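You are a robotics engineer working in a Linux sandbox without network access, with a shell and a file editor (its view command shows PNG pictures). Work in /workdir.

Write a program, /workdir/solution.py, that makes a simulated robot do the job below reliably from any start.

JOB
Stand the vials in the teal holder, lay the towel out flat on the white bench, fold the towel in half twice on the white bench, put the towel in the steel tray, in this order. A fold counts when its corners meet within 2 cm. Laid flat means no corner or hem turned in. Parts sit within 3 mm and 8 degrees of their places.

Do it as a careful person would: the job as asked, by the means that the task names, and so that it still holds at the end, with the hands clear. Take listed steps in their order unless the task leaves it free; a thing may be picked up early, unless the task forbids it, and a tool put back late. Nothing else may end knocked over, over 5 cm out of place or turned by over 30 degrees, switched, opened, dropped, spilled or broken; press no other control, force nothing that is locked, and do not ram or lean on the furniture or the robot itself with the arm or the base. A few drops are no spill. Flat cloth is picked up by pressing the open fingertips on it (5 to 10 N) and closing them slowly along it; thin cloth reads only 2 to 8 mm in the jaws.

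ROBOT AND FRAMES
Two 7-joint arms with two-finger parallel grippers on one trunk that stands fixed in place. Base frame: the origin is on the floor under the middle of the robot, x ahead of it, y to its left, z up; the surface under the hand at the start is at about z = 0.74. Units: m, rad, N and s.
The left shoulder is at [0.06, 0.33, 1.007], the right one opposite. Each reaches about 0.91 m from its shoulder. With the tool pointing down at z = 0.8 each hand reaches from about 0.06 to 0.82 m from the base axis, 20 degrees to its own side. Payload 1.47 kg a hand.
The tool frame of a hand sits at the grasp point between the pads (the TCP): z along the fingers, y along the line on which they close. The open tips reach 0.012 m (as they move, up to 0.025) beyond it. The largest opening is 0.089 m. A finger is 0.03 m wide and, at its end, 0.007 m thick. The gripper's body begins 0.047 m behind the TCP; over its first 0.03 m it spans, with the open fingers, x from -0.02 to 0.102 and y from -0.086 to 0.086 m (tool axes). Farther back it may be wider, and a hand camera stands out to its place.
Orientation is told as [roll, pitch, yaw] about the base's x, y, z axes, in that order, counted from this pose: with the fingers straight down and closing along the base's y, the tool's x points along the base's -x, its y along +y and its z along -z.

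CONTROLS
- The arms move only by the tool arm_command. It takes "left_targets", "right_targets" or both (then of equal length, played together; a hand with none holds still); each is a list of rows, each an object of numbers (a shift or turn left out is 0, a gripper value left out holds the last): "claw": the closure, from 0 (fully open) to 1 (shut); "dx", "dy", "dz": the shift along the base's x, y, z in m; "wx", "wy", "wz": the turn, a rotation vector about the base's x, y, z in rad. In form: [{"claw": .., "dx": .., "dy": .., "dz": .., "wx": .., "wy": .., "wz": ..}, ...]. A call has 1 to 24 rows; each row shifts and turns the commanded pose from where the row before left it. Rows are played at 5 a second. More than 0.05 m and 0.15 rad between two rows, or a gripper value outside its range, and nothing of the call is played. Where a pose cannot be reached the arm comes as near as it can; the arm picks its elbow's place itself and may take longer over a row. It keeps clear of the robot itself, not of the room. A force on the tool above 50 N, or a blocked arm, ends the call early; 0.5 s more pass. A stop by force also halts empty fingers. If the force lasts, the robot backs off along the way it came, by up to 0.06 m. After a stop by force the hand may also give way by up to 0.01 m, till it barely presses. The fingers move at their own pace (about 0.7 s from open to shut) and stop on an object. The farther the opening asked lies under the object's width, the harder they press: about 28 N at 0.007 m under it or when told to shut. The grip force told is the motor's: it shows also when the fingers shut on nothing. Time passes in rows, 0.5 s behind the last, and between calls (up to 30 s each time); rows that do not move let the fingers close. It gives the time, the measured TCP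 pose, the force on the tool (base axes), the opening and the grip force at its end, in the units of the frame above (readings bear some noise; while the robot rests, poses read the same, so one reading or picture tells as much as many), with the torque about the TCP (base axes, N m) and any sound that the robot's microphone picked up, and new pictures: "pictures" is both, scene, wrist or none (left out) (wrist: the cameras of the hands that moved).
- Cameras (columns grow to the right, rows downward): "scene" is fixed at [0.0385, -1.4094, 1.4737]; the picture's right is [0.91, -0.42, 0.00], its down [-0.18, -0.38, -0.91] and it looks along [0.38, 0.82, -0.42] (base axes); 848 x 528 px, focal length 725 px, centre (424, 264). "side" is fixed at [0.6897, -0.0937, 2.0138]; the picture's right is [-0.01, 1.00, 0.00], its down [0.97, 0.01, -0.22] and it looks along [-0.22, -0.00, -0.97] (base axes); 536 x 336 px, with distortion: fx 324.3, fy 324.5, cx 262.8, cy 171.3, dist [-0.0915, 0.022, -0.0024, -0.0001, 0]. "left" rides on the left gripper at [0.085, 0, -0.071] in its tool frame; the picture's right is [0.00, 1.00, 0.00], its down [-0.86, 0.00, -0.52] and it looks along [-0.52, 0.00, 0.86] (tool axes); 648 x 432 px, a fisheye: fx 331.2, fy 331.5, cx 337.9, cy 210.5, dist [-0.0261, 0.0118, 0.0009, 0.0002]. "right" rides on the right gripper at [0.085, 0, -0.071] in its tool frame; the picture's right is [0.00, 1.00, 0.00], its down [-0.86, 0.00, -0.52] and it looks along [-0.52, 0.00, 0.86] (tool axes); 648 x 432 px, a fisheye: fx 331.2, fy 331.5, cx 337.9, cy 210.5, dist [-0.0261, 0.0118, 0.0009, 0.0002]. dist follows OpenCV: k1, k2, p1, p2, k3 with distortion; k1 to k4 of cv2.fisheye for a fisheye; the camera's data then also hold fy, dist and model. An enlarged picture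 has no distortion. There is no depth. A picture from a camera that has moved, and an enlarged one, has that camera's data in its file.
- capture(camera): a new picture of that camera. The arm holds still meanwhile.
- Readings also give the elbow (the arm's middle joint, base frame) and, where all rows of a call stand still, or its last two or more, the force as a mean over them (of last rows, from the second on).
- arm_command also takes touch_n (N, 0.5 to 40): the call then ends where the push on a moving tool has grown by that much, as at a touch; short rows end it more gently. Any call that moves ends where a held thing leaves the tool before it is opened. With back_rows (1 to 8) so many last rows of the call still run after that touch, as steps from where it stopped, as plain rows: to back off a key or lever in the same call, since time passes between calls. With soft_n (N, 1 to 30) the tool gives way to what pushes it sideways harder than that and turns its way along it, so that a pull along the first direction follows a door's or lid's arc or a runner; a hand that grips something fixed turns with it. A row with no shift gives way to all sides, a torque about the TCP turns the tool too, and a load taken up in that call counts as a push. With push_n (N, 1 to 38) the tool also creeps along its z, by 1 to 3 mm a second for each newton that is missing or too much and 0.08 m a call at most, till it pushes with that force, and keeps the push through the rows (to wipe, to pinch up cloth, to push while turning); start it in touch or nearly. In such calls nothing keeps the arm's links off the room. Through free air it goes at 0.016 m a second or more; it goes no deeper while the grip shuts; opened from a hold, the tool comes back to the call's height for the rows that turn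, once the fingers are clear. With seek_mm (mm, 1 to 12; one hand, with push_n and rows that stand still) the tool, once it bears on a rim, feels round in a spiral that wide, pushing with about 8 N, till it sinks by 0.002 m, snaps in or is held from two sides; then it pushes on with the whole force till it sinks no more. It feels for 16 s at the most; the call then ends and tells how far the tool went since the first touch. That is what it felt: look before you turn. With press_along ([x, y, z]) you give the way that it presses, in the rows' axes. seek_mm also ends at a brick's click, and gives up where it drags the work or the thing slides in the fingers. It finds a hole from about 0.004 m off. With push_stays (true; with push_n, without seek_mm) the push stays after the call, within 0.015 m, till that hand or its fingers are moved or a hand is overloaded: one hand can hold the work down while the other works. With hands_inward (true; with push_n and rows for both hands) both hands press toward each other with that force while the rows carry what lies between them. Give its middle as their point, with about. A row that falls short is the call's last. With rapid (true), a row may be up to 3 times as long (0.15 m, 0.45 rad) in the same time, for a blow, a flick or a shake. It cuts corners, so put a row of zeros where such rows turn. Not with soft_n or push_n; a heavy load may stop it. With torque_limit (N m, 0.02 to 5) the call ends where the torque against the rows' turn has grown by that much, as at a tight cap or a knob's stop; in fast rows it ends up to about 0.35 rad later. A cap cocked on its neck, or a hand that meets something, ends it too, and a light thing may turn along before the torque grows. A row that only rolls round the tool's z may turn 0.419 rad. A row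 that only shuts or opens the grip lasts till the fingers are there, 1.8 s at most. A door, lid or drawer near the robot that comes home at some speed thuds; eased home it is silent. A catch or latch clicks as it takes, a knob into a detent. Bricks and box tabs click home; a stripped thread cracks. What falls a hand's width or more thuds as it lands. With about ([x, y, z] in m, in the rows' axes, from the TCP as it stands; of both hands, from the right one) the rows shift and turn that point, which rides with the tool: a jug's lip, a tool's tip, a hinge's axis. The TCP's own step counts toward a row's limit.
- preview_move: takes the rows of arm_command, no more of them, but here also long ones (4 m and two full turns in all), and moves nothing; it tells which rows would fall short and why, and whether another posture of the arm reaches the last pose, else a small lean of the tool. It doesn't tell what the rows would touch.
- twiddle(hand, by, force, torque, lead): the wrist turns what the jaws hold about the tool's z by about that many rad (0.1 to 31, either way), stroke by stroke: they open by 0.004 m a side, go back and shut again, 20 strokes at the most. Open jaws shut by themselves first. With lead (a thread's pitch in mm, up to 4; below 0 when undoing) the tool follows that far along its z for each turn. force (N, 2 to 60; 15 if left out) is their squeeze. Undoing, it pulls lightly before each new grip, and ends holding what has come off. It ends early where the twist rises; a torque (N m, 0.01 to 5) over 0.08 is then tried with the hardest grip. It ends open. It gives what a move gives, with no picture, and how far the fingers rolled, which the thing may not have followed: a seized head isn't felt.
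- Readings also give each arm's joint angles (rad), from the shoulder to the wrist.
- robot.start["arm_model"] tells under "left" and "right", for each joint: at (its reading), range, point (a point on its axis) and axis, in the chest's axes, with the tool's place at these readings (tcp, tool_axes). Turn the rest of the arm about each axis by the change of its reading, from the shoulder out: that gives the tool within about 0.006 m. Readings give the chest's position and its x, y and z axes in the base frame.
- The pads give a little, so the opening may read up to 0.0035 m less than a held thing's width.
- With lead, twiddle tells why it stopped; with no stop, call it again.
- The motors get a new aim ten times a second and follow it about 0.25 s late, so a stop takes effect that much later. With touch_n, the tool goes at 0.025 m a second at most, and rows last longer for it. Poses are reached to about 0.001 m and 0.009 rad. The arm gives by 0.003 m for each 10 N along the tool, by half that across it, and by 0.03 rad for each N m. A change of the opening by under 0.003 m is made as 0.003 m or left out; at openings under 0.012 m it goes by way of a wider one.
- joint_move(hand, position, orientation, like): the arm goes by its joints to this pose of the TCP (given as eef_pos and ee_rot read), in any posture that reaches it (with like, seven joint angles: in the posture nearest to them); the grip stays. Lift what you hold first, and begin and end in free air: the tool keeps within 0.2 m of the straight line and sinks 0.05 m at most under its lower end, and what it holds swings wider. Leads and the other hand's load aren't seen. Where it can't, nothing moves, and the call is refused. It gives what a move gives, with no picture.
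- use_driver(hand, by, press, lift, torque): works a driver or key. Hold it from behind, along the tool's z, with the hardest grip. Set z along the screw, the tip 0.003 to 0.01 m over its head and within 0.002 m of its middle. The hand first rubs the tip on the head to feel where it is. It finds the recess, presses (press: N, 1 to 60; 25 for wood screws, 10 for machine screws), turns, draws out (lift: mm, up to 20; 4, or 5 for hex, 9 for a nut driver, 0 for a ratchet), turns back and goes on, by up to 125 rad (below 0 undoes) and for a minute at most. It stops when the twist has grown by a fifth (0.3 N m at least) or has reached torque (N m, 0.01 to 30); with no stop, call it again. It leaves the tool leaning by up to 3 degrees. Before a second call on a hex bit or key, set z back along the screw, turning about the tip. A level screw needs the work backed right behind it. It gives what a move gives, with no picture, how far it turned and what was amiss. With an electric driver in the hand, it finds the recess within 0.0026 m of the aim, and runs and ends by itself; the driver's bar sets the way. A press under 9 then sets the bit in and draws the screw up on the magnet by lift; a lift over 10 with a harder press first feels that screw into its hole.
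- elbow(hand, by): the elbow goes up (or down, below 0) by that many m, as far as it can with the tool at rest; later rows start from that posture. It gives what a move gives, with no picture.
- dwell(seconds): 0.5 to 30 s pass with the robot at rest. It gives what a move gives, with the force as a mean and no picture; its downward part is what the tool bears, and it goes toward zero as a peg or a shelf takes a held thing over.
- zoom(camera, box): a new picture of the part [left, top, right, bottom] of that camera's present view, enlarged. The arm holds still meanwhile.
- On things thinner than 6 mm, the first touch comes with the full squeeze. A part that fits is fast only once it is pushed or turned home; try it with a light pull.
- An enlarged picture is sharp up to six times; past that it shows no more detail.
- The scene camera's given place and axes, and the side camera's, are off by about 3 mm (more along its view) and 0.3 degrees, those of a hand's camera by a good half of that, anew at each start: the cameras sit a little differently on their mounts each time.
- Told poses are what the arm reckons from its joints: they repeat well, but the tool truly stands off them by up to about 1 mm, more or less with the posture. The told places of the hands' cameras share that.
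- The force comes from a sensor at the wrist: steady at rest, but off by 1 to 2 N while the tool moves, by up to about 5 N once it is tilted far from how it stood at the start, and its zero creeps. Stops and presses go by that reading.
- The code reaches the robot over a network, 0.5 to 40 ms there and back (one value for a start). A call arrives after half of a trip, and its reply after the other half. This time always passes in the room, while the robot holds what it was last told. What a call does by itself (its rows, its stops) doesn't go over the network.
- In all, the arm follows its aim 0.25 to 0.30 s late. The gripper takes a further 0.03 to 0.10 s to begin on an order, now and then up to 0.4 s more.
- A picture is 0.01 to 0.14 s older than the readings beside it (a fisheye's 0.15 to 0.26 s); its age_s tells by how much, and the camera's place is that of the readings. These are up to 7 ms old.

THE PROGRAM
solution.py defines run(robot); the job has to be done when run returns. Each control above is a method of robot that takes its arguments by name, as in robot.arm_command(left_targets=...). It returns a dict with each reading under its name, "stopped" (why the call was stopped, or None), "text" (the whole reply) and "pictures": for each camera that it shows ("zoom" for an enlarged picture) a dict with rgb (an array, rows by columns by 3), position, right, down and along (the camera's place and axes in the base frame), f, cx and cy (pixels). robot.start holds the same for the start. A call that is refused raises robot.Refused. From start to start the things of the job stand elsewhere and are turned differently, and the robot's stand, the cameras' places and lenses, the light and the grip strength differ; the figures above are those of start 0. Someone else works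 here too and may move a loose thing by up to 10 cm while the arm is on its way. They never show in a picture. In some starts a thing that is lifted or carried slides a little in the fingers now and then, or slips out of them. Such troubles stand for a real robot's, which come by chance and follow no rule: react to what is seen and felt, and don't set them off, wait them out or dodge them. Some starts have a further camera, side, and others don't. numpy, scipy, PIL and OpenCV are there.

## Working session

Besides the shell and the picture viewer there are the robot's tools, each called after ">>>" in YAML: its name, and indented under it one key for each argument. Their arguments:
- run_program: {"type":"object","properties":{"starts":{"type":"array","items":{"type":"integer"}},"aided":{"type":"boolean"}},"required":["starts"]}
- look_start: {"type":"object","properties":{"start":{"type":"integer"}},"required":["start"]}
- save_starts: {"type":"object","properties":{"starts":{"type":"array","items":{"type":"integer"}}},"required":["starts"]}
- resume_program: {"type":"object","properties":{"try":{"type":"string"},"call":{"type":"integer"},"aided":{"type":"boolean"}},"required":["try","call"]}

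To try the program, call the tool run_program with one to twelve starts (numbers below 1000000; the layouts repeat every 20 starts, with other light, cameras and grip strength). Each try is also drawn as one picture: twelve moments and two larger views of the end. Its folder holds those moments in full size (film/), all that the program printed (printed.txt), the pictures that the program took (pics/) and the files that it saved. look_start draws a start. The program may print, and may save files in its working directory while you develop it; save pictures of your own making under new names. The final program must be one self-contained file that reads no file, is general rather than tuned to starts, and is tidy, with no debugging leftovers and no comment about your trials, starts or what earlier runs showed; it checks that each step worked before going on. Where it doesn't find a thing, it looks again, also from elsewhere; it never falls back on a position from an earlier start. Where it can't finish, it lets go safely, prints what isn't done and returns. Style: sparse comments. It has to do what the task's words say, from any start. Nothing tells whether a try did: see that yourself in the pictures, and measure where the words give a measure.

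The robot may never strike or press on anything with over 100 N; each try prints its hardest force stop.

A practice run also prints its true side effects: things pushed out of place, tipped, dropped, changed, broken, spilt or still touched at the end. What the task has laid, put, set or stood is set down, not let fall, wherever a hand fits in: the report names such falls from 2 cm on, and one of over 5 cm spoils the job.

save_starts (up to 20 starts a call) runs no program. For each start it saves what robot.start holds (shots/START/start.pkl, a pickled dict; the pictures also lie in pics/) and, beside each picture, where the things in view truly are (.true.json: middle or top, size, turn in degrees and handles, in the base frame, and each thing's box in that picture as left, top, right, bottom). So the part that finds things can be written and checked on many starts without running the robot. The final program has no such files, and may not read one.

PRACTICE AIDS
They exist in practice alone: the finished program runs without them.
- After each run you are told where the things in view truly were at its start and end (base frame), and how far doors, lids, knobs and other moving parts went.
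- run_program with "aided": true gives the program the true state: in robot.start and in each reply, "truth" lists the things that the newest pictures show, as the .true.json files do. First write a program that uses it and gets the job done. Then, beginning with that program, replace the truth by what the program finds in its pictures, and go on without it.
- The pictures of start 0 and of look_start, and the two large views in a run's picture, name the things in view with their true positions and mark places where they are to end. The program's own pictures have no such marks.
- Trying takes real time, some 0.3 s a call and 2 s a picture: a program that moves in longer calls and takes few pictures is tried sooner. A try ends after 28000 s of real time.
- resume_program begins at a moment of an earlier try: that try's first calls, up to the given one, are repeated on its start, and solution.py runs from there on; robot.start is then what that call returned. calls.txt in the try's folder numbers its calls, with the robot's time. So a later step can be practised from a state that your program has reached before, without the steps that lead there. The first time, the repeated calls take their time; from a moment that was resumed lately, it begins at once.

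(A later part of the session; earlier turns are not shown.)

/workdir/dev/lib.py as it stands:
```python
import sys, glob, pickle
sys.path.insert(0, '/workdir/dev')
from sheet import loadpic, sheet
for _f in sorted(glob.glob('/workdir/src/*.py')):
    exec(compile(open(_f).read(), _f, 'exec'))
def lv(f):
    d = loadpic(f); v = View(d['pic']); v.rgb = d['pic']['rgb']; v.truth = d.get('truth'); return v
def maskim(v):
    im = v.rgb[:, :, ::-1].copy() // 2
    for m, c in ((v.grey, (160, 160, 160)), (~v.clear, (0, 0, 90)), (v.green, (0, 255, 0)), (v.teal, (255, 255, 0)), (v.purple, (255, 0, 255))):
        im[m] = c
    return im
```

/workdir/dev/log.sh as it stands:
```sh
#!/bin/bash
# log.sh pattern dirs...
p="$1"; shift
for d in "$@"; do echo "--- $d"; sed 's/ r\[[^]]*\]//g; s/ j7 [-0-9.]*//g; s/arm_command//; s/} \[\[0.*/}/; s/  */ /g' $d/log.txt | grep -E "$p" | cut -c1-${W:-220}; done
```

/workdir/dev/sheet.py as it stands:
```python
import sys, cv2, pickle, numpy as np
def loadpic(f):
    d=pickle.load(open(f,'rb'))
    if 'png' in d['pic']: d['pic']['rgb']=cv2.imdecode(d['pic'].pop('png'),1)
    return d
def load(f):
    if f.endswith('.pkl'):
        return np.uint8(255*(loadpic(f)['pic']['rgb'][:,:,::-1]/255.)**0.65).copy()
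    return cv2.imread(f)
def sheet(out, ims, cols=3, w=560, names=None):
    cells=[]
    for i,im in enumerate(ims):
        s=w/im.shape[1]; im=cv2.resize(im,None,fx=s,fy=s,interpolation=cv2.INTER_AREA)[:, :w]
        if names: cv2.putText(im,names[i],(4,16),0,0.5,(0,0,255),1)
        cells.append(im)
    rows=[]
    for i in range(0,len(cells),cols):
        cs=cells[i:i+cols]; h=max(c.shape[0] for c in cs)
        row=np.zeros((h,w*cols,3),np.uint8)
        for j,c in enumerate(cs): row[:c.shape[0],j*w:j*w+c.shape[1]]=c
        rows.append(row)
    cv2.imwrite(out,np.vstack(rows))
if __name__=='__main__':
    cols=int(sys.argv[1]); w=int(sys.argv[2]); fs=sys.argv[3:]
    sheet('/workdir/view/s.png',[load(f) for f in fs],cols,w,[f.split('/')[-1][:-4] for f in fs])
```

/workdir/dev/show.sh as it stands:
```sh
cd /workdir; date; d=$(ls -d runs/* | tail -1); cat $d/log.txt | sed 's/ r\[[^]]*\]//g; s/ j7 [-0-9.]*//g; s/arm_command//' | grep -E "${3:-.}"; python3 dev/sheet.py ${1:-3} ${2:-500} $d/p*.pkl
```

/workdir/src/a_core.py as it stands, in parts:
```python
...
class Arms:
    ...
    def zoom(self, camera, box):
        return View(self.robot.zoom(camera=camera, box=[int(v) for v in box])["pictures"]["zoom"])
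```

>>> run_program:
  starts: [120,121,122,124,125,126,127,131,135,139,144,148]
  aided: true

```text
start 120: the program ran to its end; ended at 153 s after 92 calls; force stops 0; side effects: none; picture: runs/026_start120/film.png
truly, at the start (base frame, m): spore vial middle [0.261, 0.24, 0.774], turned -90.0 degrees; spore vial middle [0.261, 0.195, 0.774], turned -90.0 degrees; spore vial middle [0.261, 0.15, 0.774], turned -90.0 degrees; towel middle [0.473, 0.19, 0.761], its own corners [[0.473, 0.168, 0.741], [0.423, 0.067, 0.75], [0.546, 0.221, 0.741], [0.496, 0.336, 0.741]], 24% lying open; white bench top [0.543, -0.105, 0.74], turned -90.0 degrees; tray top [0.427, -0.415, 0.744], turned -90.0 degrees; steel tray middle [0.409, -0.415, 0.76], turned -90.0 degrees
truly, at the end (base frame, m): spore vial middle [0.266, 0.241, 0.774], turned -89.0 degrees; spore vial middle [0.261, 0.195, 0.774], turned -90.0 degrees; spore vial middle [0.261, 0.15, 0.774], turned -90.0 degrees; towel middle [0.532, 0.021, 0.744], its own corners [[0.662, -0.136, 0.771], [0.376, -0.163, 0.741], [0.353, 0.192, 0.741], [0.644, 0.112, 0.755]], 84% lying open; white bench top [0.543, -0.105, 0.74], turned -90.0 degrees; tray top [0.427, -0.415, 0.744], turned -90.0 degrees

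start 121: the program ran to its end; ended at 169 s after 102 calls; force stops 0; side effects: none; picture: runs/026_start121/film.png
truly, at the start (base frame, m): spore vial middle [0.261, 0.34, 0.774], turned -90.0 degrees; spore vial middle [0.261, 0.295, 0.774], turned -90.0 degrees; spore vial middle [0.261, 0.25, 0.774], turned -90.0 degrees; towel middle [0.473, 0.29, 0.761], its own corners [[0.473, 0.268, 0.741], [0.423, 0.167, 0.75], [0.546, 0.321, 0.741], [0.496, 0.436, 0.741]], 24% lying open; white bench top [0.543, -0.005, 0.74], turned -90.0 degrees; tray top [0.427, -0.315, 0.744], turned -90.0 degrees; measuring flask middle [0.809, 0.395, 0.845], turned -80.0 degrees; funnel lid middle [0.274, 0.725, 0.752], turned -90.0 degrees
truly, at the end (base frame, m): spore vial middle [0.261, 0.34, 0.774], turned -90.0 degrees; spore vial middle [0.261, 0.295, 0.774], turned -90.0 degrees; spore vial middle [0.261, 0.25, 0.774], turned -90.0 degrees; towel middle [0.56, 0.02, 0.743], its own corners [[0.62, -0.121, 0.751], [0.449, -0.173, 0.741], [0.369, 0.174, 0.741], [0.669, 0.207, 0.743]], 82% lying open; white bench top [0.543, -0.005, 0.74], turned -90.0 degrees; tray top [0.427, -0.315, 0.744], turned -90.0 degrees

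start 122: the program ran to its end; ended at 182 s after 107 calls; force stops 0; side effects: none; picture: runs/026_start122/film.png
truly, at the start (base frame, m): spore vial middle [0.261, 0.34, 0.774], turned -90.0 degrees; spore vial middle [0.261, 0.295, 0.774], turned -90.0 degrees; spore vial middle [0.261, 0.25, 0.774], turned -90.0 degrees; towel middle [0.473, 0.29, 0.761], its own corners [[0.473, 0.268, 0.741], [0.423, 0.167, 0.75], [0.546, 0.321, 0.741], [0.496, 0.436, 0.741]], 24% lying open; white bench top [0.543, -0.005, 0.74], turned -90.0 degrees; tray top [0.427, -0.315, 0.744], turned -90.0 degrees; steel tray middle [0.409, -0.315, 0.76], turned -90.0 degrees
truly, at the end (base frame, m): spore vial middle [0.261, 0.34, 0.774], turned -90.0 degrees; spore vial middle [0.261, 0.295, 0.774], turned -90.0 degrees; spore vial middle [0.261, 0.25, 0.774], turned -90.0 degrees; towel middle [0.561, 0.066, 0.745], its own corners [[0.389, 0.047, 0.741], [0.649, -0.17, 0.756], [0.416, 0.083, 0.742], [0.611, 0.249, 0.757]], 50% lying open; white bench top [0.543, -0.005, 0.74], turned -90.0 degrees; tray top [0.427, -0.315, 0.744], turned -90.0 degrees; steel tray middle [0.409, -0.315, 0.76], turned -90.0 degrees

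start 124: the program ran to its end; ended at 157 s after 99 calls; force stops 0; side effects: none; picture: runs/026_start124/film.png
truly, at the start (base frame, m): spore vial middle [0.361, 0.24, 0.774], turned -90.0 degrees; spore vial middle [0.361, 0.195, 0.774], turned -90.0 degrees; spore vial middle [0.361, 0.15, 0.774], turned -90.0 degrees; towel middle [0.573, 0.19, 0.761], its own corners [[0.573, 0.168, 0.741], [0.523, 0.067, 0.75], [0.646, 0.221, 0.741], [0.596, 0.336, 0.741]], 24% lying open; white bench top [0.643, -0.105, 0.74], turned -90.0 degrees; tray top [0.527, -0.415, 0.744], turned -90.0 degrees; steel tray middle [0.509, -0.415, 0.76], turned -90.0 degrees; measuring flask middle [0.909, 0.295, 0.845], turned -80.0 degrees
truly, at the end (base frame, m): spore vial middle [0.361, 0.24, 0.774], turned -90.0 degrees; spore vial middle [0.361, 0.195, 0.774], turned -90.0 degrees; spore vial middle [0.361, 0.15, 0.774], turned -90.0 degrees; towel middle [0.502, -0.082, 0.742], its own corners [[0.327, -0.255, 0.754], [0.674, -0.256, 0.745], [0.679, 0.087, 0.741], [0.337, 0.1, 0.741]], 95% lying open; white bench top [0.643, -0.105, 0.74], turned -90.0 degrees; tray top [0.527, -0.415, 0.744], turned -90.0 degrees; steel tray middle [0.509, -0.415, 0.76], turned -90.0 degrees

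start 125: the program ran to its end; ended at 241 s after 167 calls; force stops 0; side effects: none; picture: runs/026_start125/film.png
truly, at the start (base frame, m): spore vial middle [0.261, 0.24, 0.774], turned -90.0 degrees; spore vial middle [0.261, 0.195, 0.774], turned -90.0 degrees; spore vial middle [0.261, 0.15, 0.774], turned -90.0 degrees; towel middle [0.473, 0.19, 0.761], its own corners [[0.473, 0.168, 0.741], [0.423, 0.067, 0.75], [0.546, 0.221, 0.741], [0.496, 0.336, 0.741]], 24% lying open; white bench top [0.543, -0.105, 0.74], turned -90.0 degrees; tray top [0.427, -0.415, 0.744], turned -90.0 degrees; measuring flask middle [0.809, 0.295, 0.845], turned -80.0 degrees; steel tray middle [0.409, -0.415, 0.76], turned -90.0 degrees; measuring cylinder middle [0.809, 0.515, 0.865], turned -100.0 degrees
truly, at the end (base frame, m): spore vial middle [0.261, 0.24, 0.774], turned -90.0 degrees; spore vial middle [0.261, 0.195, 0.774], turned -90.0 degrees; spore vial middle [0.261, 0.15, 0.774], turned -90.0 degrees; towel middle [0.461, 0.004, 0.744], its own corners [[0.56, -0.064, 0.741], [0.52, -0.071, 0.741], [0.552, -0.078, 0.742], [0.565, -0.065, 0.743]], 27% lying open; white bench top [0.543, -0.105, 0.74], turned -90.0 degrees; tray top [0.427, -0.415, 0.744], turned -90.0 degrees

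start 126: the program ran to its end; ended at 139 s after 90 calls; force stops 0; side effects: none; picture: runs/026_start126/film.png
truly, at the start (base frame, m): spore vial middle [0.311, 0.24, 0.774], turned -90.0 degrees; spore vial middle [0.311, 0.195, 0.774], turned -90.0 degrees; spore vial middle [0.311, 0.15, 0.774], turned -90.0 degrees; towel middle [0.523, 0.19, 0.761], its own corners [[0.523, 0.168, 0.741], [0.473, 0.067, 0.75], [0.596, 0.221, 0.741], [0.546, 0.336, 0.741]], 24% lying open; white bench top [0.593, -0.105, 0.74], turned -90.0 degrees; tray top [0.477, -0.415, 0.744], turned -90.0 degrees; steel tray middle [0.459, -0.415, 0.76], turned -90.0 degrees
truly, at the end (base frame, m): spore vial middle [0.311, 0.24, 0.774], turned -90.0 degrees; spore vial middle [0.311, 0.195, 0.774], turned -90.0 degrees; spore vial middle [0.311, 0.15, 0.774], turned -90.0 degrees; towel middle [0.553, 0.002, 0.742], its own corners [[0.403, -0.175, 0.762], [0.732, -0.159, 0.743], [0.715, 0.196, 0.745], [0.364, 0.152, 0.741]], 93% lying open; white bench top [0.593, -0.105, 0.74], turned -90.0 degrees; tray top [0.477, -0.415, 0.744], turned -90.0 degrees

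start 127: the program ran to its end; ended at 288 s after 191 calls; force stops 0; side effects: none; picture: runs/026_start127/film.png
truly, at the start (base frame, m): spore vial middle [0.261, 0.34, 0.774], turned -90.0 degrees; spore vial middle [0.261, 0.295, 0.774], turned -90.0 degrees; spore vial middle [0.261, 0.25, 0.774], turned -90.0 degrees; towel middle [0.473, 0.29, 0.761], its own corners [[0.473, 0.268, 0.741], [0.423, 0.167, 0.75], [0.546, 0.321, 0.741], [0.496, 0.436, 0.741]], 24% lying open; white bench top [0.543, -0.005, 0.74], turned -90.0 degrees; tray top [0.427, -0.315, 0.744], turned -90.0 degrees; steel tray middle [0.409, -0.315, 0.76], turned -90.0 degrees; measuring flask middle [0.809, 0.395, 0.845], turned -80.0 degrees
truly, at the end (base frame, m): spore vial middle [0.261, 0.34, 0.774], turned -90.0 degrees; spore vial middle [0.261, 0.295, 0.774], turned -90.0 degrees; spore vial middle [0.261, 0.25, 0.774], turned -90.0 degrees; towel middle [0.413, -0.307, 0.749], its own corners [[0.508, -0.377, 0.745], [0.46, -0.359, 0.745], [0.483, -0.411, 0.745], [0.51, -0.376, 0.747]], 28% lying open; white bench top [0.543, -0.005, 0.74], turned -90.0 degrees; tray top [0.427, -0.315, 0.744], turned -90.0 degrees; steel tray middle [0.409, -0.315, 0.76], turned -90.0 degrees

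start 131: the program ran to its end; ended at 308 s after 211 calls; force stops 0; side effects: none; picture: runs/026_start131/film.png
truly, at the start (base frame, m): spore vial middle [0.411, 0.29, 0.774], turned -90.0 degrees; spore vial middle [0.411, 0.245, 0.774], turned -90.0 degrees; spore vial middle [0.411, 0.2, 0.774], turned -90.0 degrees; towel middle [0.623, 0.24, 0.761], its own corners [[0.623, 0.218, 0.741], [0.573, 0.117, 0.75], [0.696, 0.271, 0.741], [0.646, 0.386, 0.741]], 24% lying open; white bench top [0.693, -0.055, 0.74], turned -90.0 degrees; tray top [0.577, -0.365, 0.744], turned -90.0 degrees; steel tray middle [0.559, -0.365, 0.76], turned -90.0 degrees
truly, at the end (base frame, m): spore vial middle [0.411, 0.29, 0.774], turned -90.0 degrees; spore vial middle [0.411, 0.245, 0.774], turned -90.0 degrees; spore vial middle [0.411, 0.2, 0.774], turned -90.0 degrees; towel middle [0.493, -0.041, 0.744], its own corners [[0.599, 0.035, 0.752], [0.595, 0.008, 0.744], [0.581, 0.017, 0.749], [0.588, 0.041, 0.745]], 28% lying open; white bench top [0.693, -0.055, 0.74], turned -90.0 degrees; tray top [0.577, -0.365, 0.744], turned -90.0 degrees; steel tray middle [0.559, -0.365, 0.76], turned -90.0 degrees

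start 135: the program ran to its end; ended at 155 s after 100 calls; force stops 0; side effects: none; picture: runs/026_start135/film.png
truly, at the start (base frame, m): spore vial middle [0.411, 0.29, 0.774], turned -90.0 degrees; spore vial middle [0.411, 0.245, 0.774], turned -90.0 degrees; spore vial middle [0.411, 0.2, 0.774], turned -90.0 degrees; towel middle [0.623, 0.24, 0.761], its own corners [[0.623, 0.218, 0.741], [0.573, 0.117, 0.75], [0.696, 0.271, 0.741], [0.646, 0.386, 0.741]], 24% lying open; white bench top [0.693, -0.055, 0.74], turned -90.0 degrees; tray top [0.577, -0.365, 0.744], turned -90.0 degrees
truly, at the end (base frame, m): spore vial middle [0.411, 0.29, 0.774], turned -90.0 degrees; spore vial middle [0.411, 0.245, 0.774], turned -90.0 degrees; spore vial middle [0.411, 0.2, 0.774], turned -90.0 degrees; towel middle [0.574, -0.045, 0.743], its own corners [[0.699, 0.135, 0.744], [0.647, -0.195, 0.761], [0.412, -0.223, 0.756], [0.397, 0.115, 0.749]], 81% lying open; white bench top [0.693, -0.055, 0.74], turned -90.0 degrees; tray top [0.577, -0.365, 0.744], turned -90.0 degrees; steel tray middle [0.559, -0.365, 0.76], turned -90.0 degrees

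start 139: the program ran to its end; ended at 157 s after 98 calls; force stops 0; side effects: none; picture: runs/026_start139/film.png
truly, at the start (base frame, m): spore vial middle [0.311, 0.39, 0.774], turned -90.0 degrees; spore vial middle [0.311, 0.345, 0.774], turned -90.0 degrees; spore vial middle [0.311, 0.3, 0.774], turned -90.0 degrees; towel middle [0.523, 0.34, 0.761], its own corners [[0.523, 0.318, 0.741], [0.473, 0.217, 0.75], [0.596, 0.371, 0.741], [0.546, 0.486, 0.741]], 24% lying open; white bench top [0.593, 0.045, 0.74], turned -90.0 degrees; tray top [0.477, -0.265, 0.744], turned -90.0 degrees; steel tray middle [0.459, -0.265, 0.76], turned -90.0 degrees
truly, at the end (base frame, m): spore vial middle [0.311, 0.39, 0.774], turned -90.0 degrees; spore vial middle [0.311, 0.345, 0.774], turned -90.0 degrees; spore vial middle [0.311, 0.3, 0.774], turned -90.0 degrees; towel middle [0.601, -0.08, 0.753], its own corners [[0.365, -0.098, 0.749], [0.699, -0.037, 0.765], [0.594, 0.001, 0.743], [0.698, -0.027, 0.749]], 24% lying open; white bench top [0.593, 0.045, 0.74], turned -90.0 degrees; tray top [0.477, -0.265, 0.744], turned -90.0 degrees; steel tray middle [0.459, -0.265, 0.76], turned -90.0 degrees

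start 144: the program ran to its end; ended at 140 s after 93 calls; force stops 0; side effects: none; picture: runs/026_start144/film.png
truly, at the start (base frame, m): spore vial middle [0.361, 0.24, 0.774], turned -90.0 degrees; spore vial middle [0.361, 0.195, 0.774], turned -90.0 degrees; spore vial middle [0.361, 0.15, 0.774], turned -90.0 degrees; towel middle [0.573, 0.19, 0.761], its own corners [[0.573, 0.168, 0.741], [0.523, 0.067, 0.75], [0.646, 0.221, 0.741], [0.596, 0.336, 0.741]], 24% lying open; white bench top [0.643, -0.105, 0.74], turned -90.0 degrees; tray top [0.527, -0.415, 0.744], turned -90.0 degrees; steel tray middle [0.509, -0.415, 0.76], turned -90.0 degrees
truly, at the end (base frame, m): spore vial middle [0.361, 0.24, 0.774], turned -90.0 degrees; spore vial middle [0.361, 0.195, 0.774], turned -90.0 degrees; spore vial middle [0.361, 0.15, 0.774], turned -90.0 degrees; towel middle [0.545, -0.094, 0.742], its own corners [[0.643, -0.239, 0.746], [0.407, -0.289, 0.741], [0.351, 0.06, 0.741], [0.68, 0.081, 0.76]], 85% lying open; white bench top [0.643, -0.105, 0.74], turned -90.0 degrees; tray top [0.527, -0.415, 0.744], turned -90.0 degrees; steel tray middle [0.509, -0.415, 0.76], turned -90.0 degrees

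start 148: the program ran to its end; ended at 270 s after 197 calls; force stops 1, the hardest at 50 N; side effects: none; picture: runs/026_start148/film.png
truly, at the start (base frame, m): spore vial middle [0.261, 0.24, 0.774], turned -90.0 degrees; spore vial middle [0.261, 0.195, 0.774], turned -90.0 degrees; spore vial middle [0.261, 0.15, 0.774], turned -90.0 degrees; towel middle [0.473, 0.19, 0.761], its own corners [[0.473, 0.168, 0.741], [0.423, 0.067, 0.75], [0.546, 0.221, 0.741], [0.496, 0.336, 0.741]], 24% lying open; white bench top [0.543, -0.105, 0.74], turned -90.0 degrees; tray top [0.427, -0.415, 0.744], turned -90.0 degrees
truly, at the end (base frame, m): spore vial middle [0.261, 0.24, 0.774], turned -90.0 degrees; spore vial middle [0.261, 0.195, 0.774], turned -90.0 degrees; spore vial middle [0.261, 0.15, 0.774], turned -90.0 degrees; towel middle [0.482, -0.009, 0.744], its own corners [[0.581, -0.08, 0.744], [0.561, -0.089, 0.743], [0.564, -0.099, 0.744], [0.579, -0.082, 0.748]], 27% lying open; white bench top [0.543, -0.105, 0.74], turned -90.0 degrees; tray top [0.427, -0.415, 0.744], turned -90.0 degrees
```

```bash
cd /workdir; python3 dev/sum.py $(ls -d runs/* | tail -12)
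```

```text
120: V1 lean 0.0 0.23/m9 |spread w2.0,2.3 0.54/m46 w2.9,3.2 0.93/m7 w2.3,0.9 0.32/m57 w2.9,3.2 0.82/m24 FAILED the towel did not come  694s
121: V0 lean 0.4 0.23/m10 |spread w3.0,2.2 0.57/m54 w3.0,3.0 0.89/m10 w3.0,4.1 0.83/m7 w3.0,3.0 0.81/m15 FAILED the towel did not come  649s
122: V0 lean 0.0 0.23/m12 |spread w2.9,2.3 0.56/m33 w2.9,2.9 0.90/m12 w3.2,2.9 lost@66 0.37/m53 w2.9,2.3 0.51/m67 FAILED the towel did not come  770s
124: V1 lean 0.4 0.22/m10 |spread w3.2,3.7 0.52/m39 0.51/m39 w2.8,3.7 0.83/m15 w3.2,2.8 0.91/m6 w2.8,8.5 0.92/m6 FAILED the towel did not come  689s
125: V2 lean 0.4 0.23/m9 |spread w2.0,2.0 0.56/m137 w2.0,1.5 0.99/m6 |once w2.8,2.4 0.51/m5/D6 |again w4.1,3.6 0.26/m12/D45 |stow w4.1,2.8 0.27/m14/D45 w4.1,2.8 0.27/m15/D44 w4.3,2.4 0.27/m14/D44 w3.6,2.8 0.27/m15/D45 FAILED the towel did not come  1198s
126: V1 lean 0.4 0.22/m8 |spread w2.0,2.0 0.57/m69 w2.9,3.5 0.93/m8 w2.9,0.0 0.91/m7 w0.0,3.3 0.91/m6 FAILED the towel did not come  509s
127: V2 lean 0.4 0.23/m10 |spread w1.6,2.0 0.55/m62 w2.0,2.0 0.98/m16 w1.6,1.2 0.98/m7 lost@90 w0.4,0.0 0.99/m6 |once w2.9,2.9 0.50/m6/D7 |again w4.0,3.6 0.26/m10/D40 |stow w3.6,2.9 0.27/m27/D41 w3.6,2.9 0.27/m24/D42 w4.0,3.6 0.27/m22/D57 DONE 1289s
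131: V1 lean 0.4 0.24/m19 |spread w2.8,2.4 0.51/m33 0.50/m33 w2.4,4.4 0.95/m7 w2.8,1.6 0.96/m5 w2.8,2.8 0.95/m5 |once w2.4,2.4 0.49/m8/D5 |again w5.2,4.0 0.25/m9/D26 |stow w2.0,4.8 0.26/m16/D30 w2.0,4.0 0.26/m18/D32 w2.8,4.4 0.27/m17/D33 w2.8,4.0 0.27/m18/D34 FAILED the towel did not come  1313s
135: V0 lean 0.4 0.24/m20 |spread w2.7,2.3 0.55/m58 0.55/m87 w2.7,2.7 0.76/m13 w3.9,10.1 0.81/m13 w0.4,3.1 0.79/m15 FAILED the towel did not come  616s
139: V1 lean 0.0 0.24/m17 |spread w2.0,2.3 0.55/m112 0.55/m100 w2.3,2.7 0.94/m5 w2.7,0.0 0.93/m6 w2.0,2.7 0.23/m32 FAILED the towel did not come  618s
144: V0 lean 0.4 0.23/m10 |spread w2.1,2.3 0.53/m139 0.53/m147 lost@46 w1.6,0.0 0.52/m173 w8.7,3.2 0.86/m7 lost@86 w1.6,0.0 0.84/m9 FAILED the towel did not come  565s
148: V2 lean 0.0 0.22/m9 |spread w2.5,2.0 0.55/m75 w2.5,2.0 0.96/m24 lost@67 w0.0,0.8 0.97/m21 lost@85 w0.8,0.0 0.97/m20 |once w2.8,2.8 0.48/m7/D4 |again w3.9,5.6 F@123 0.25/m12/D22 |stow w4.5,2.8 0.26/m11/D22 w4.5,2.5 0.26/m15/D24 w4.5,2.8 0.26/m17/D24 w4.8,2.5 0.26/m16/D25 FAILED the towel did not come  1339s
```

```bash
cd /workdir && PACK=1 COLS=8 MAX=4 python3 dev/story.py runs/026_start{120,121,122,126,125,127,148,131}
```

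```text
(no output)
```

View /workdir/view/s.png

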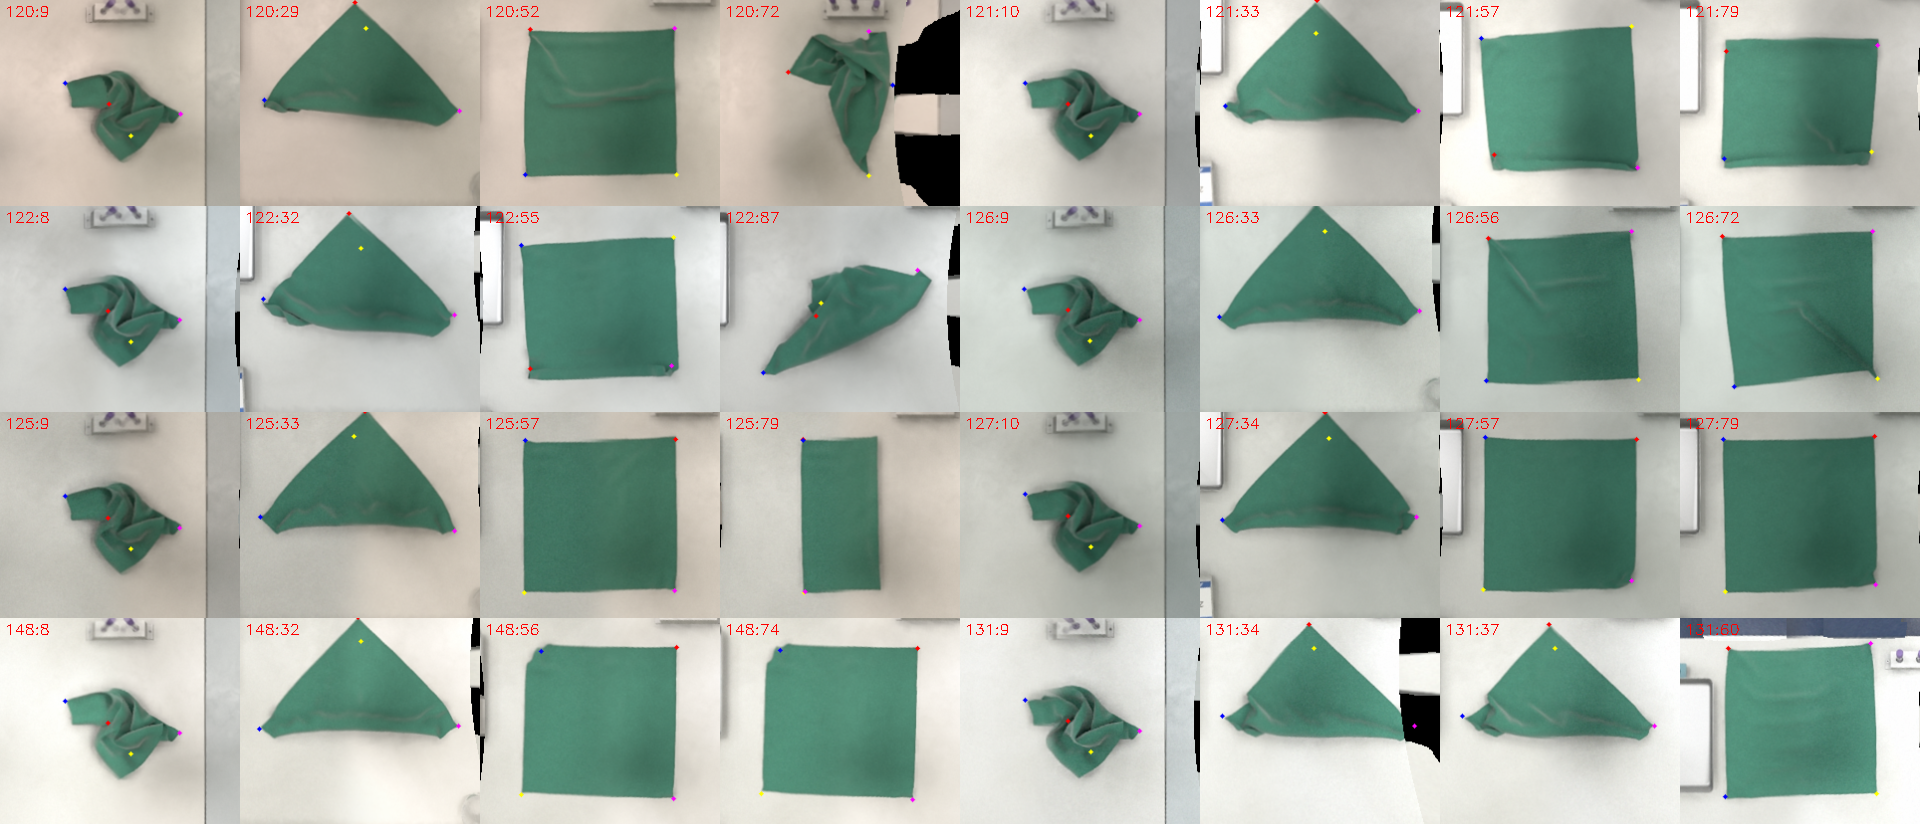

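```bash
cd /workdir && for s in 120 126 139 144 135 122; do echo "-- $s"; grep -E 'take|widths|apart' runs/026_start$s/log.txt | sed 's/  */ /g' | tail -n +5| cut -c4-110; done; W=200 dev/log.sh '^(6[0-9]) ' runs/026_start126
```

```text
-- 120
take left [0.6423 0.2292] [0.6418 0.2332] 4.67 [ 0. -0.]
take right [ 0.3908 -0.0114] [ 0.3877 -0.0126] -3.19 [0. 0.]
widths [0.0029, 0.0032]
apart 0.3281151924231779 [-1. -0.] [-0.1 -4.5 -0.2] [ 0.3 4. -0.3] 0.0029 0.0032
take left [0.6726 0.1806] [0.6752 0.1837] 3.93 [0. 0.]
take right [ 0.6766 -0.1729] [ 0.6745 -0.1721] -4.0 [ 0. -0.]
widths [0.0023, 0.0009]
apart 0.4333365786237507 [1. 0.] [ 0.1 -0.1 -0.3] [0. 0.1 0. ] 0.0023 0.0009
take left [0.3108 0.2626] [0.3089 0.2679] 5.54 [0. 0.]
take right [0.4066 0.0391] [0.4037 0.0362] -4.43 [-0. 0.]
widths [0.0029, 0.0032]
apart 0.2622608679862135 [1. 0.] [ 0.1 -1.8 -0.5] [ 0.1 1.7 -0.2] 0.0029 0.0032
-- 126
take left [0.672 0.2552] [0.6754 0.2558] 4.6 [ 0. -0.]
take right [0.4228 0.0163] [0.4238 0.0162] -3.16 [0. 0.]
widths [0.0029, 0.0035]
apart 0.321788020500495 [-1. -0.] [ 0.4 -4. 0. ] [-0.2 4. 0. ] 0.0029 0.0029
take left [0.7189 0.1846] [0.7222 0.1869] 3.91 [0. 0.]
take right [ 0.7266 -0.1689] [ 0.7272 -0.1684] -3.99 [ 0. -0.]
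widths [0.0029, 0.0]
take left [0.3811 0.1706] [0.384 0.1739] 2.43 [0. 0.]
take right [ 0.3928 -0.1726] [ 0.3877 -0.1774] -2.49 [0. 0.]
widths [0.0, 0.0033]
-- 139
take left [0.6826 0.3869] [0.6803 0.3912] 4.61 [0. 0.]
take right [0.4208 0.156 ] [0.4198 0.1571] -3.18 [0. 0.]
widths [0.0023, 0.0027]
apart 0.3253548429297381 [-1. -0.] [ 0.1 -3.7 -0.2] [ 0. 3.9 -0.4] 0.0023 0.0031
take left [0.7046 0.2692] [0.7097 0.2715] 4.03 [0. 0.]
take right [ 0.7126 -0.0872] [ 0.7156 -0.087 ] -3.93 [ 0. -0.]
widths [0.0027, 0.0]
take left [0.3731 0.2566] [0.3705 0.2597] 5.53 [0. 0.]
take right [ 0.3771 -0.0946] [ 0.3768 -0.0942] -2.44 [0. 0.]
widths [0.002, 0.0027]
apart 0.34265043494417474 [-1. -0.] [ 0.1 0.3 -0.1] [-0.1 0.3 -0.1] 0.0008 0.0027
-- 144
take left [0.6477 0.2292] [0.6453 0.2322] 4.73 [0. 0.]
take right [ 0.3908 -0.0014] [ 0.3875 -0.0042] -3.23 [0. 0.]
widths [0.0016, 0.0]
take left [0.6686 0.2232] [0.6657 0.2272] 4.43 [0. 0.]
take right [0.3968 0.01 ] [0.3928 0.0105] -3.25 [0. 0.]
widths [0.0087, 0.0032]
apart 0.33255884221151555 [1. 0.] [ 0. -0.3 -0.1] [-0.1 0.2 -0.1] 0.0023 0.0032
take left [0.6846 0.0809] [0.6776 0.0806] 3.95 [0. 0.]
take right [ 0.6889 -0.2526] [ 0.6876 -0.254 ] -3.87 [ 0. -0.]
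widths [0.0016, 0.0]
-- 135
take left [0.4308 0.06 ] [0.4307 0.0567] 3.1 [0. 0.]
take right [ 0.6717 -0.1632] [ 0.6699 -0.1671] -4.77 [0. 0.]
widths [0.0027, 0.0027]
apart 0.3059202454917438 [1. 0.] [ 0.2 -3.1 -0.4] [-0.1 3. 0.2] 0.0027 0.0027
take left [0.7166 0.1269] [0.7174 0.1288] 4.18 [0. 0.]
take right [ 0.7312 -0.1866] [ 0.7285 -0.191 ] -3.69 [ 0. -0.]
widths [0.0039, 0.0101]
apart 0.30921635544525805 [1. 0.] [-0.1 -2.2 0.1] [ 0. 1.9 -0.4] 0.0039 0.0097
take left [0.4154 0.1326] [0.4124 0.131 ] 2.35 [0. 0.]
take right [ 0.4171 -0.2166] [ 0.415 -0.2188] -5.54 [0. 0.]
widths [0.0004, 0.0031]
-- 122
take left [0.6343 0.2692] [0.6324 0.271 ] 4.83 [0. 0.]
take right [0.3988 0.0194] [0.4025 0.0181] -2.79 [0. 0.]
widths [0.0029, 0.0029]
apart 0.31926481776456267 [1. 0.] [ 0.1 -3.8 0.1] [0.1 3.7 0. ] 0.0029 0.0029
take left [0.3494 0.2069] [0.3443 0.2064] 5.44 [0. 0.]
take right [ 0.3694 -0.1549] [ 0.3641 -0.1544] -5.41 [0. 0.]
widths [0.0032, 0.0029]
apart 0.37345178510919114 [1. 0.] [ 0.1 -0.4 0.1] [ 0.3 -0.2 -0.2] 0.0 0.0023
take left [0.4434 0.2792] [0.4432 0.2771] 4.91 [0. 0.]
take right [ 0.6626 -0.1126] [ 0.6642 -0.1163] -4.2 [ 0. -0.]
widths [0.0029, 0.0023]
apart 0.42939107057065723 [1. 0.] [-0.1 -0.6 0.1] [ 0.4 0.6 -0.3] 0.0029 0.0023
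--- runs/026_start126
60 4s t=97.0 L n5 [0.7111,0.176,0.7651] F[0.2,0.2,3.7] w0.0396 R n5 [0.7178,-0.1554,0.7675] F[-1.0,-0.3,5.6] w0.0396 
61 4s t=97.8 L n1 [0.7112,0.176,0.7651] F[-0.3,0.1,5.1] w0.0396 R n1 [0.7178,-0.1554,0.7675] F[-1.1,-0.4,5.7] w0.0396 
62 6s t=99.0 L n1 [0.7119,0.1749,0.7662] F[-0.5,-0.5,6.5] w0.0240 R n1 [0.718,-0.1549,0.7685] F[-0.5,-0.3,6.5] w0.0235 
63 6s t=100.1 L n1 [0.7121,0.1736,0.7662] F[1.7,-1.8,5.4] w0.0117 R n1 [0.7182,-0.1542,0.7686] F[-0.7,1.0,6.6] w0.0117 
64 23s t=105.7 L n1 [0.712,0.1723,0.7657] F[0.4,-2.4,5.3] w0.0033 R n1 [0.7179,-0.1538,0.7679] F[-0.6,1.3,6.2] w0.0000 
65 7s t=106.9 L n3 [0.7108,0.1759,0.791] F[0.3,0.2,-0.1] w0.0029 R n3 [0.7171,-0.1558,0.793] F[0.2,-0.2,-0.4] w0.0000 
66 4s t=107.8 L n1 [0.7105,0.1764,0.7752] F[0.5,0.2,-0.2] w0.0029 R n1 [0.7164,-0.1561,0.7746] F[-0.3,0.0,-0.4] w0.0000 
67 zoom 2s {'camera': 'left','box': [188,105,488,305]}
68 zoom 2s {'camera': 'right','box': [188,105,488,305]}
69 7s t=110.9 L n6 [0.7105,0.1755,0.8846] F[0.3,0.2,0.3] w0.0400 R n6 [0.7167,-0.156,0.8847] F[0.3,-0.2,0.2] w0.0400 
```

```bash
cd /workdir && for s in 125 127 131 148; do echo "-- $s"; sed -n '/== fold_again/,/== stow/p' runs/026_start$s/log.txt | grep -E 'TRUE|middle|take' | sed 's/  */ /g; s/0\././g' | cut -c4-170; done; f=""; for s in 125 127 131 148; do for n in $(sed -n '/== fold_again/,/== stow/p' runs/026_start$s/log.txt | grep -E '^[0-9]+ zoom' | cut -d' ' -f1); do f="$f runs/026_start$s/p$(printf %03d $n)_zoom.pkl"; done; done; python3 dev/sheet.py 6 320 $f
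```

```text
-- 125
middle [.0014999999999999944, .003499999999999996] -.0005000000000000004
take left [.4949 .0873] [.4955 .0868] 4.77 [. .]
middle [.0, .0027499999999999955] .0010000000000000009
take right [ .5059 -.0935] [ .5052 -.0945] -4.65 [. .]
TRUE n91 open .08 top .940 [[.48, -.081, .759], [.465, -.08, .767], [.509, -.092, .763], [.499, -.082, .757]] d [15, 17, 19, 31, 35, 46]
TRUE n95 open .26 top .762 [[.59, -.075, .741], [.551, -.079, .741], [.589, -.089, .742], [.596, -.079, .743]] d [7, 12, 14, 39, 39, 45]
TRUE n99 open .27 top .762 [[.592, -.075, .741], [.552, -.079, .741], [.59, -.089, .742], [.597, -.079, .743]] d [7, 12, 14, 39, 40, 45]
-- 127
middle [-.003500000000000003, .0014999999999999944] -.0005000000000000004
take left [.5127 .1302] [.5139 .1297] 4.77 [. .]
middle [.004499999999999997, .011499999999999996] -.0010000000000000009
take right [ .5231 -.0489] [ .5213 -.048 ] -4.65 [. .]
TRUE n129 open .08 top .939 [[.494, -.048, .762], [.482, -.048, .768], [.54, -.055, .768], [.542, -.042, .764]] d [13, 14, 47, 48, 58, 60]
TRUE n133 open .25 top .770 [[.606, -.046, .741], [.568, -.047, .741], [.603, -.053, .741], [.608, -.043, .743]] d [4, 8, 11, 36, 38, 40]
TRUE n138 open .26 top .770 [[.607, -.046, .741], [.568, -.047, .741], [.603, -.053, .741], [.608, -.043, .743]] d [4, 8, 11, 36, 39, 40]
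-- 131
middle [.0014999999999999944, .0024999999999999953] .001999999999999995
take left [.5419 .058 ] [.5421 .06 ] 4.75 [. .]
middle [-.0050000000000000044, -.003250000000000003] -.0010000000000000009
take right [ .5482 -.1192] [ .5477 -.1182] -4.68 [. .]
TRUE n137 open .07 top .937 [[.537, .057, .757], [.543, .035, .757], [.546, .042, .764], [.532, .056, .761]] d [6, 10, 19, 20, 23, 24]
TRUE n141 open .26 top .758 [[.637, .054, .746], [.637, .033, .743], [.632, .039, .748], [.624, .057, .741]] d [9, 14, 16, 21, 21, 27]
TRUE n145 open .27 top .762 [[.637, .054, .748], [.638, .034, .743], [.633, .04, .748], [.625, .057, .743]] d [9, 13, 15, 19, 21, 26]
-- 148
middle [.0005000000000000004, .001999999999999995] .0
take left [.5207 .0706] [.5211 .0706] 4.72 [. .]
middle [-.005500000000000001, -.0025000000000000022] .001999999999999995
take right [ .5225 -.1029] [ .5218 -.1049] -4.7 [. .]
TRUE n125 open .06 top .942 [[.524, -.101, .76], [.518, -.098, .768], [.533, -.109, .769], [.532, -.102, .763]] d [9, 9, 10, 15, 15, 19]
TRUE n129 open .25 top .771 [[.612, -.096, .742], [.591, -.103, .742], [.604, -.108, .746], [.611, -.098, .745]] d [4, 12, 14, 15, 21, 22]
TRUE n133 open .27 top .770 [[.613, -.095, .742], [.592, -.102, .742], [.604, -.107, .745], [.612, -.097, .745]] d [4, 13, 13, 15, 21, 22]
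```

View /workdir/view/s.png

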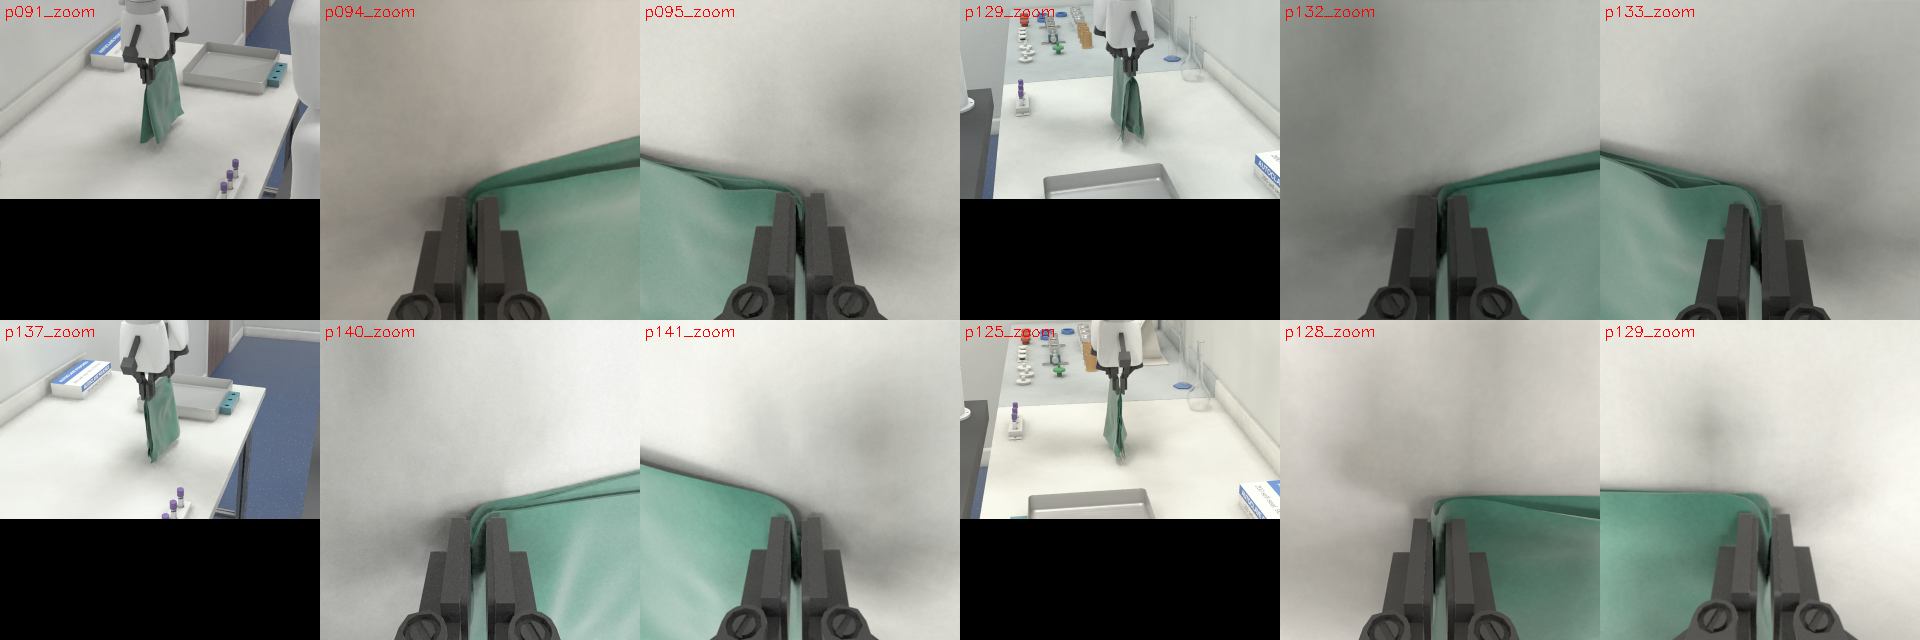

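```bash
cd /workdir && cat > dev/zooms.sh <<'E'
#!/bin/bash
# zooms.sh from to cols dirs : the from..to-th zooms of each run on one sheet
a=$1; b=$2; c=$3; shift 3; f=""
for d in "$@"; do f="$f $(ls $d/p*zoom.pkl | sed -n ${a},${b}p)"; done; python3 /workdir/dev/sheet.py $c $((1920 / c)) $f
E
chmod +x dev/zooms.sh; dev/zooms.sh 1 6 6 runs/026_start{120,124,127,148}
```

```text
(no output)
```

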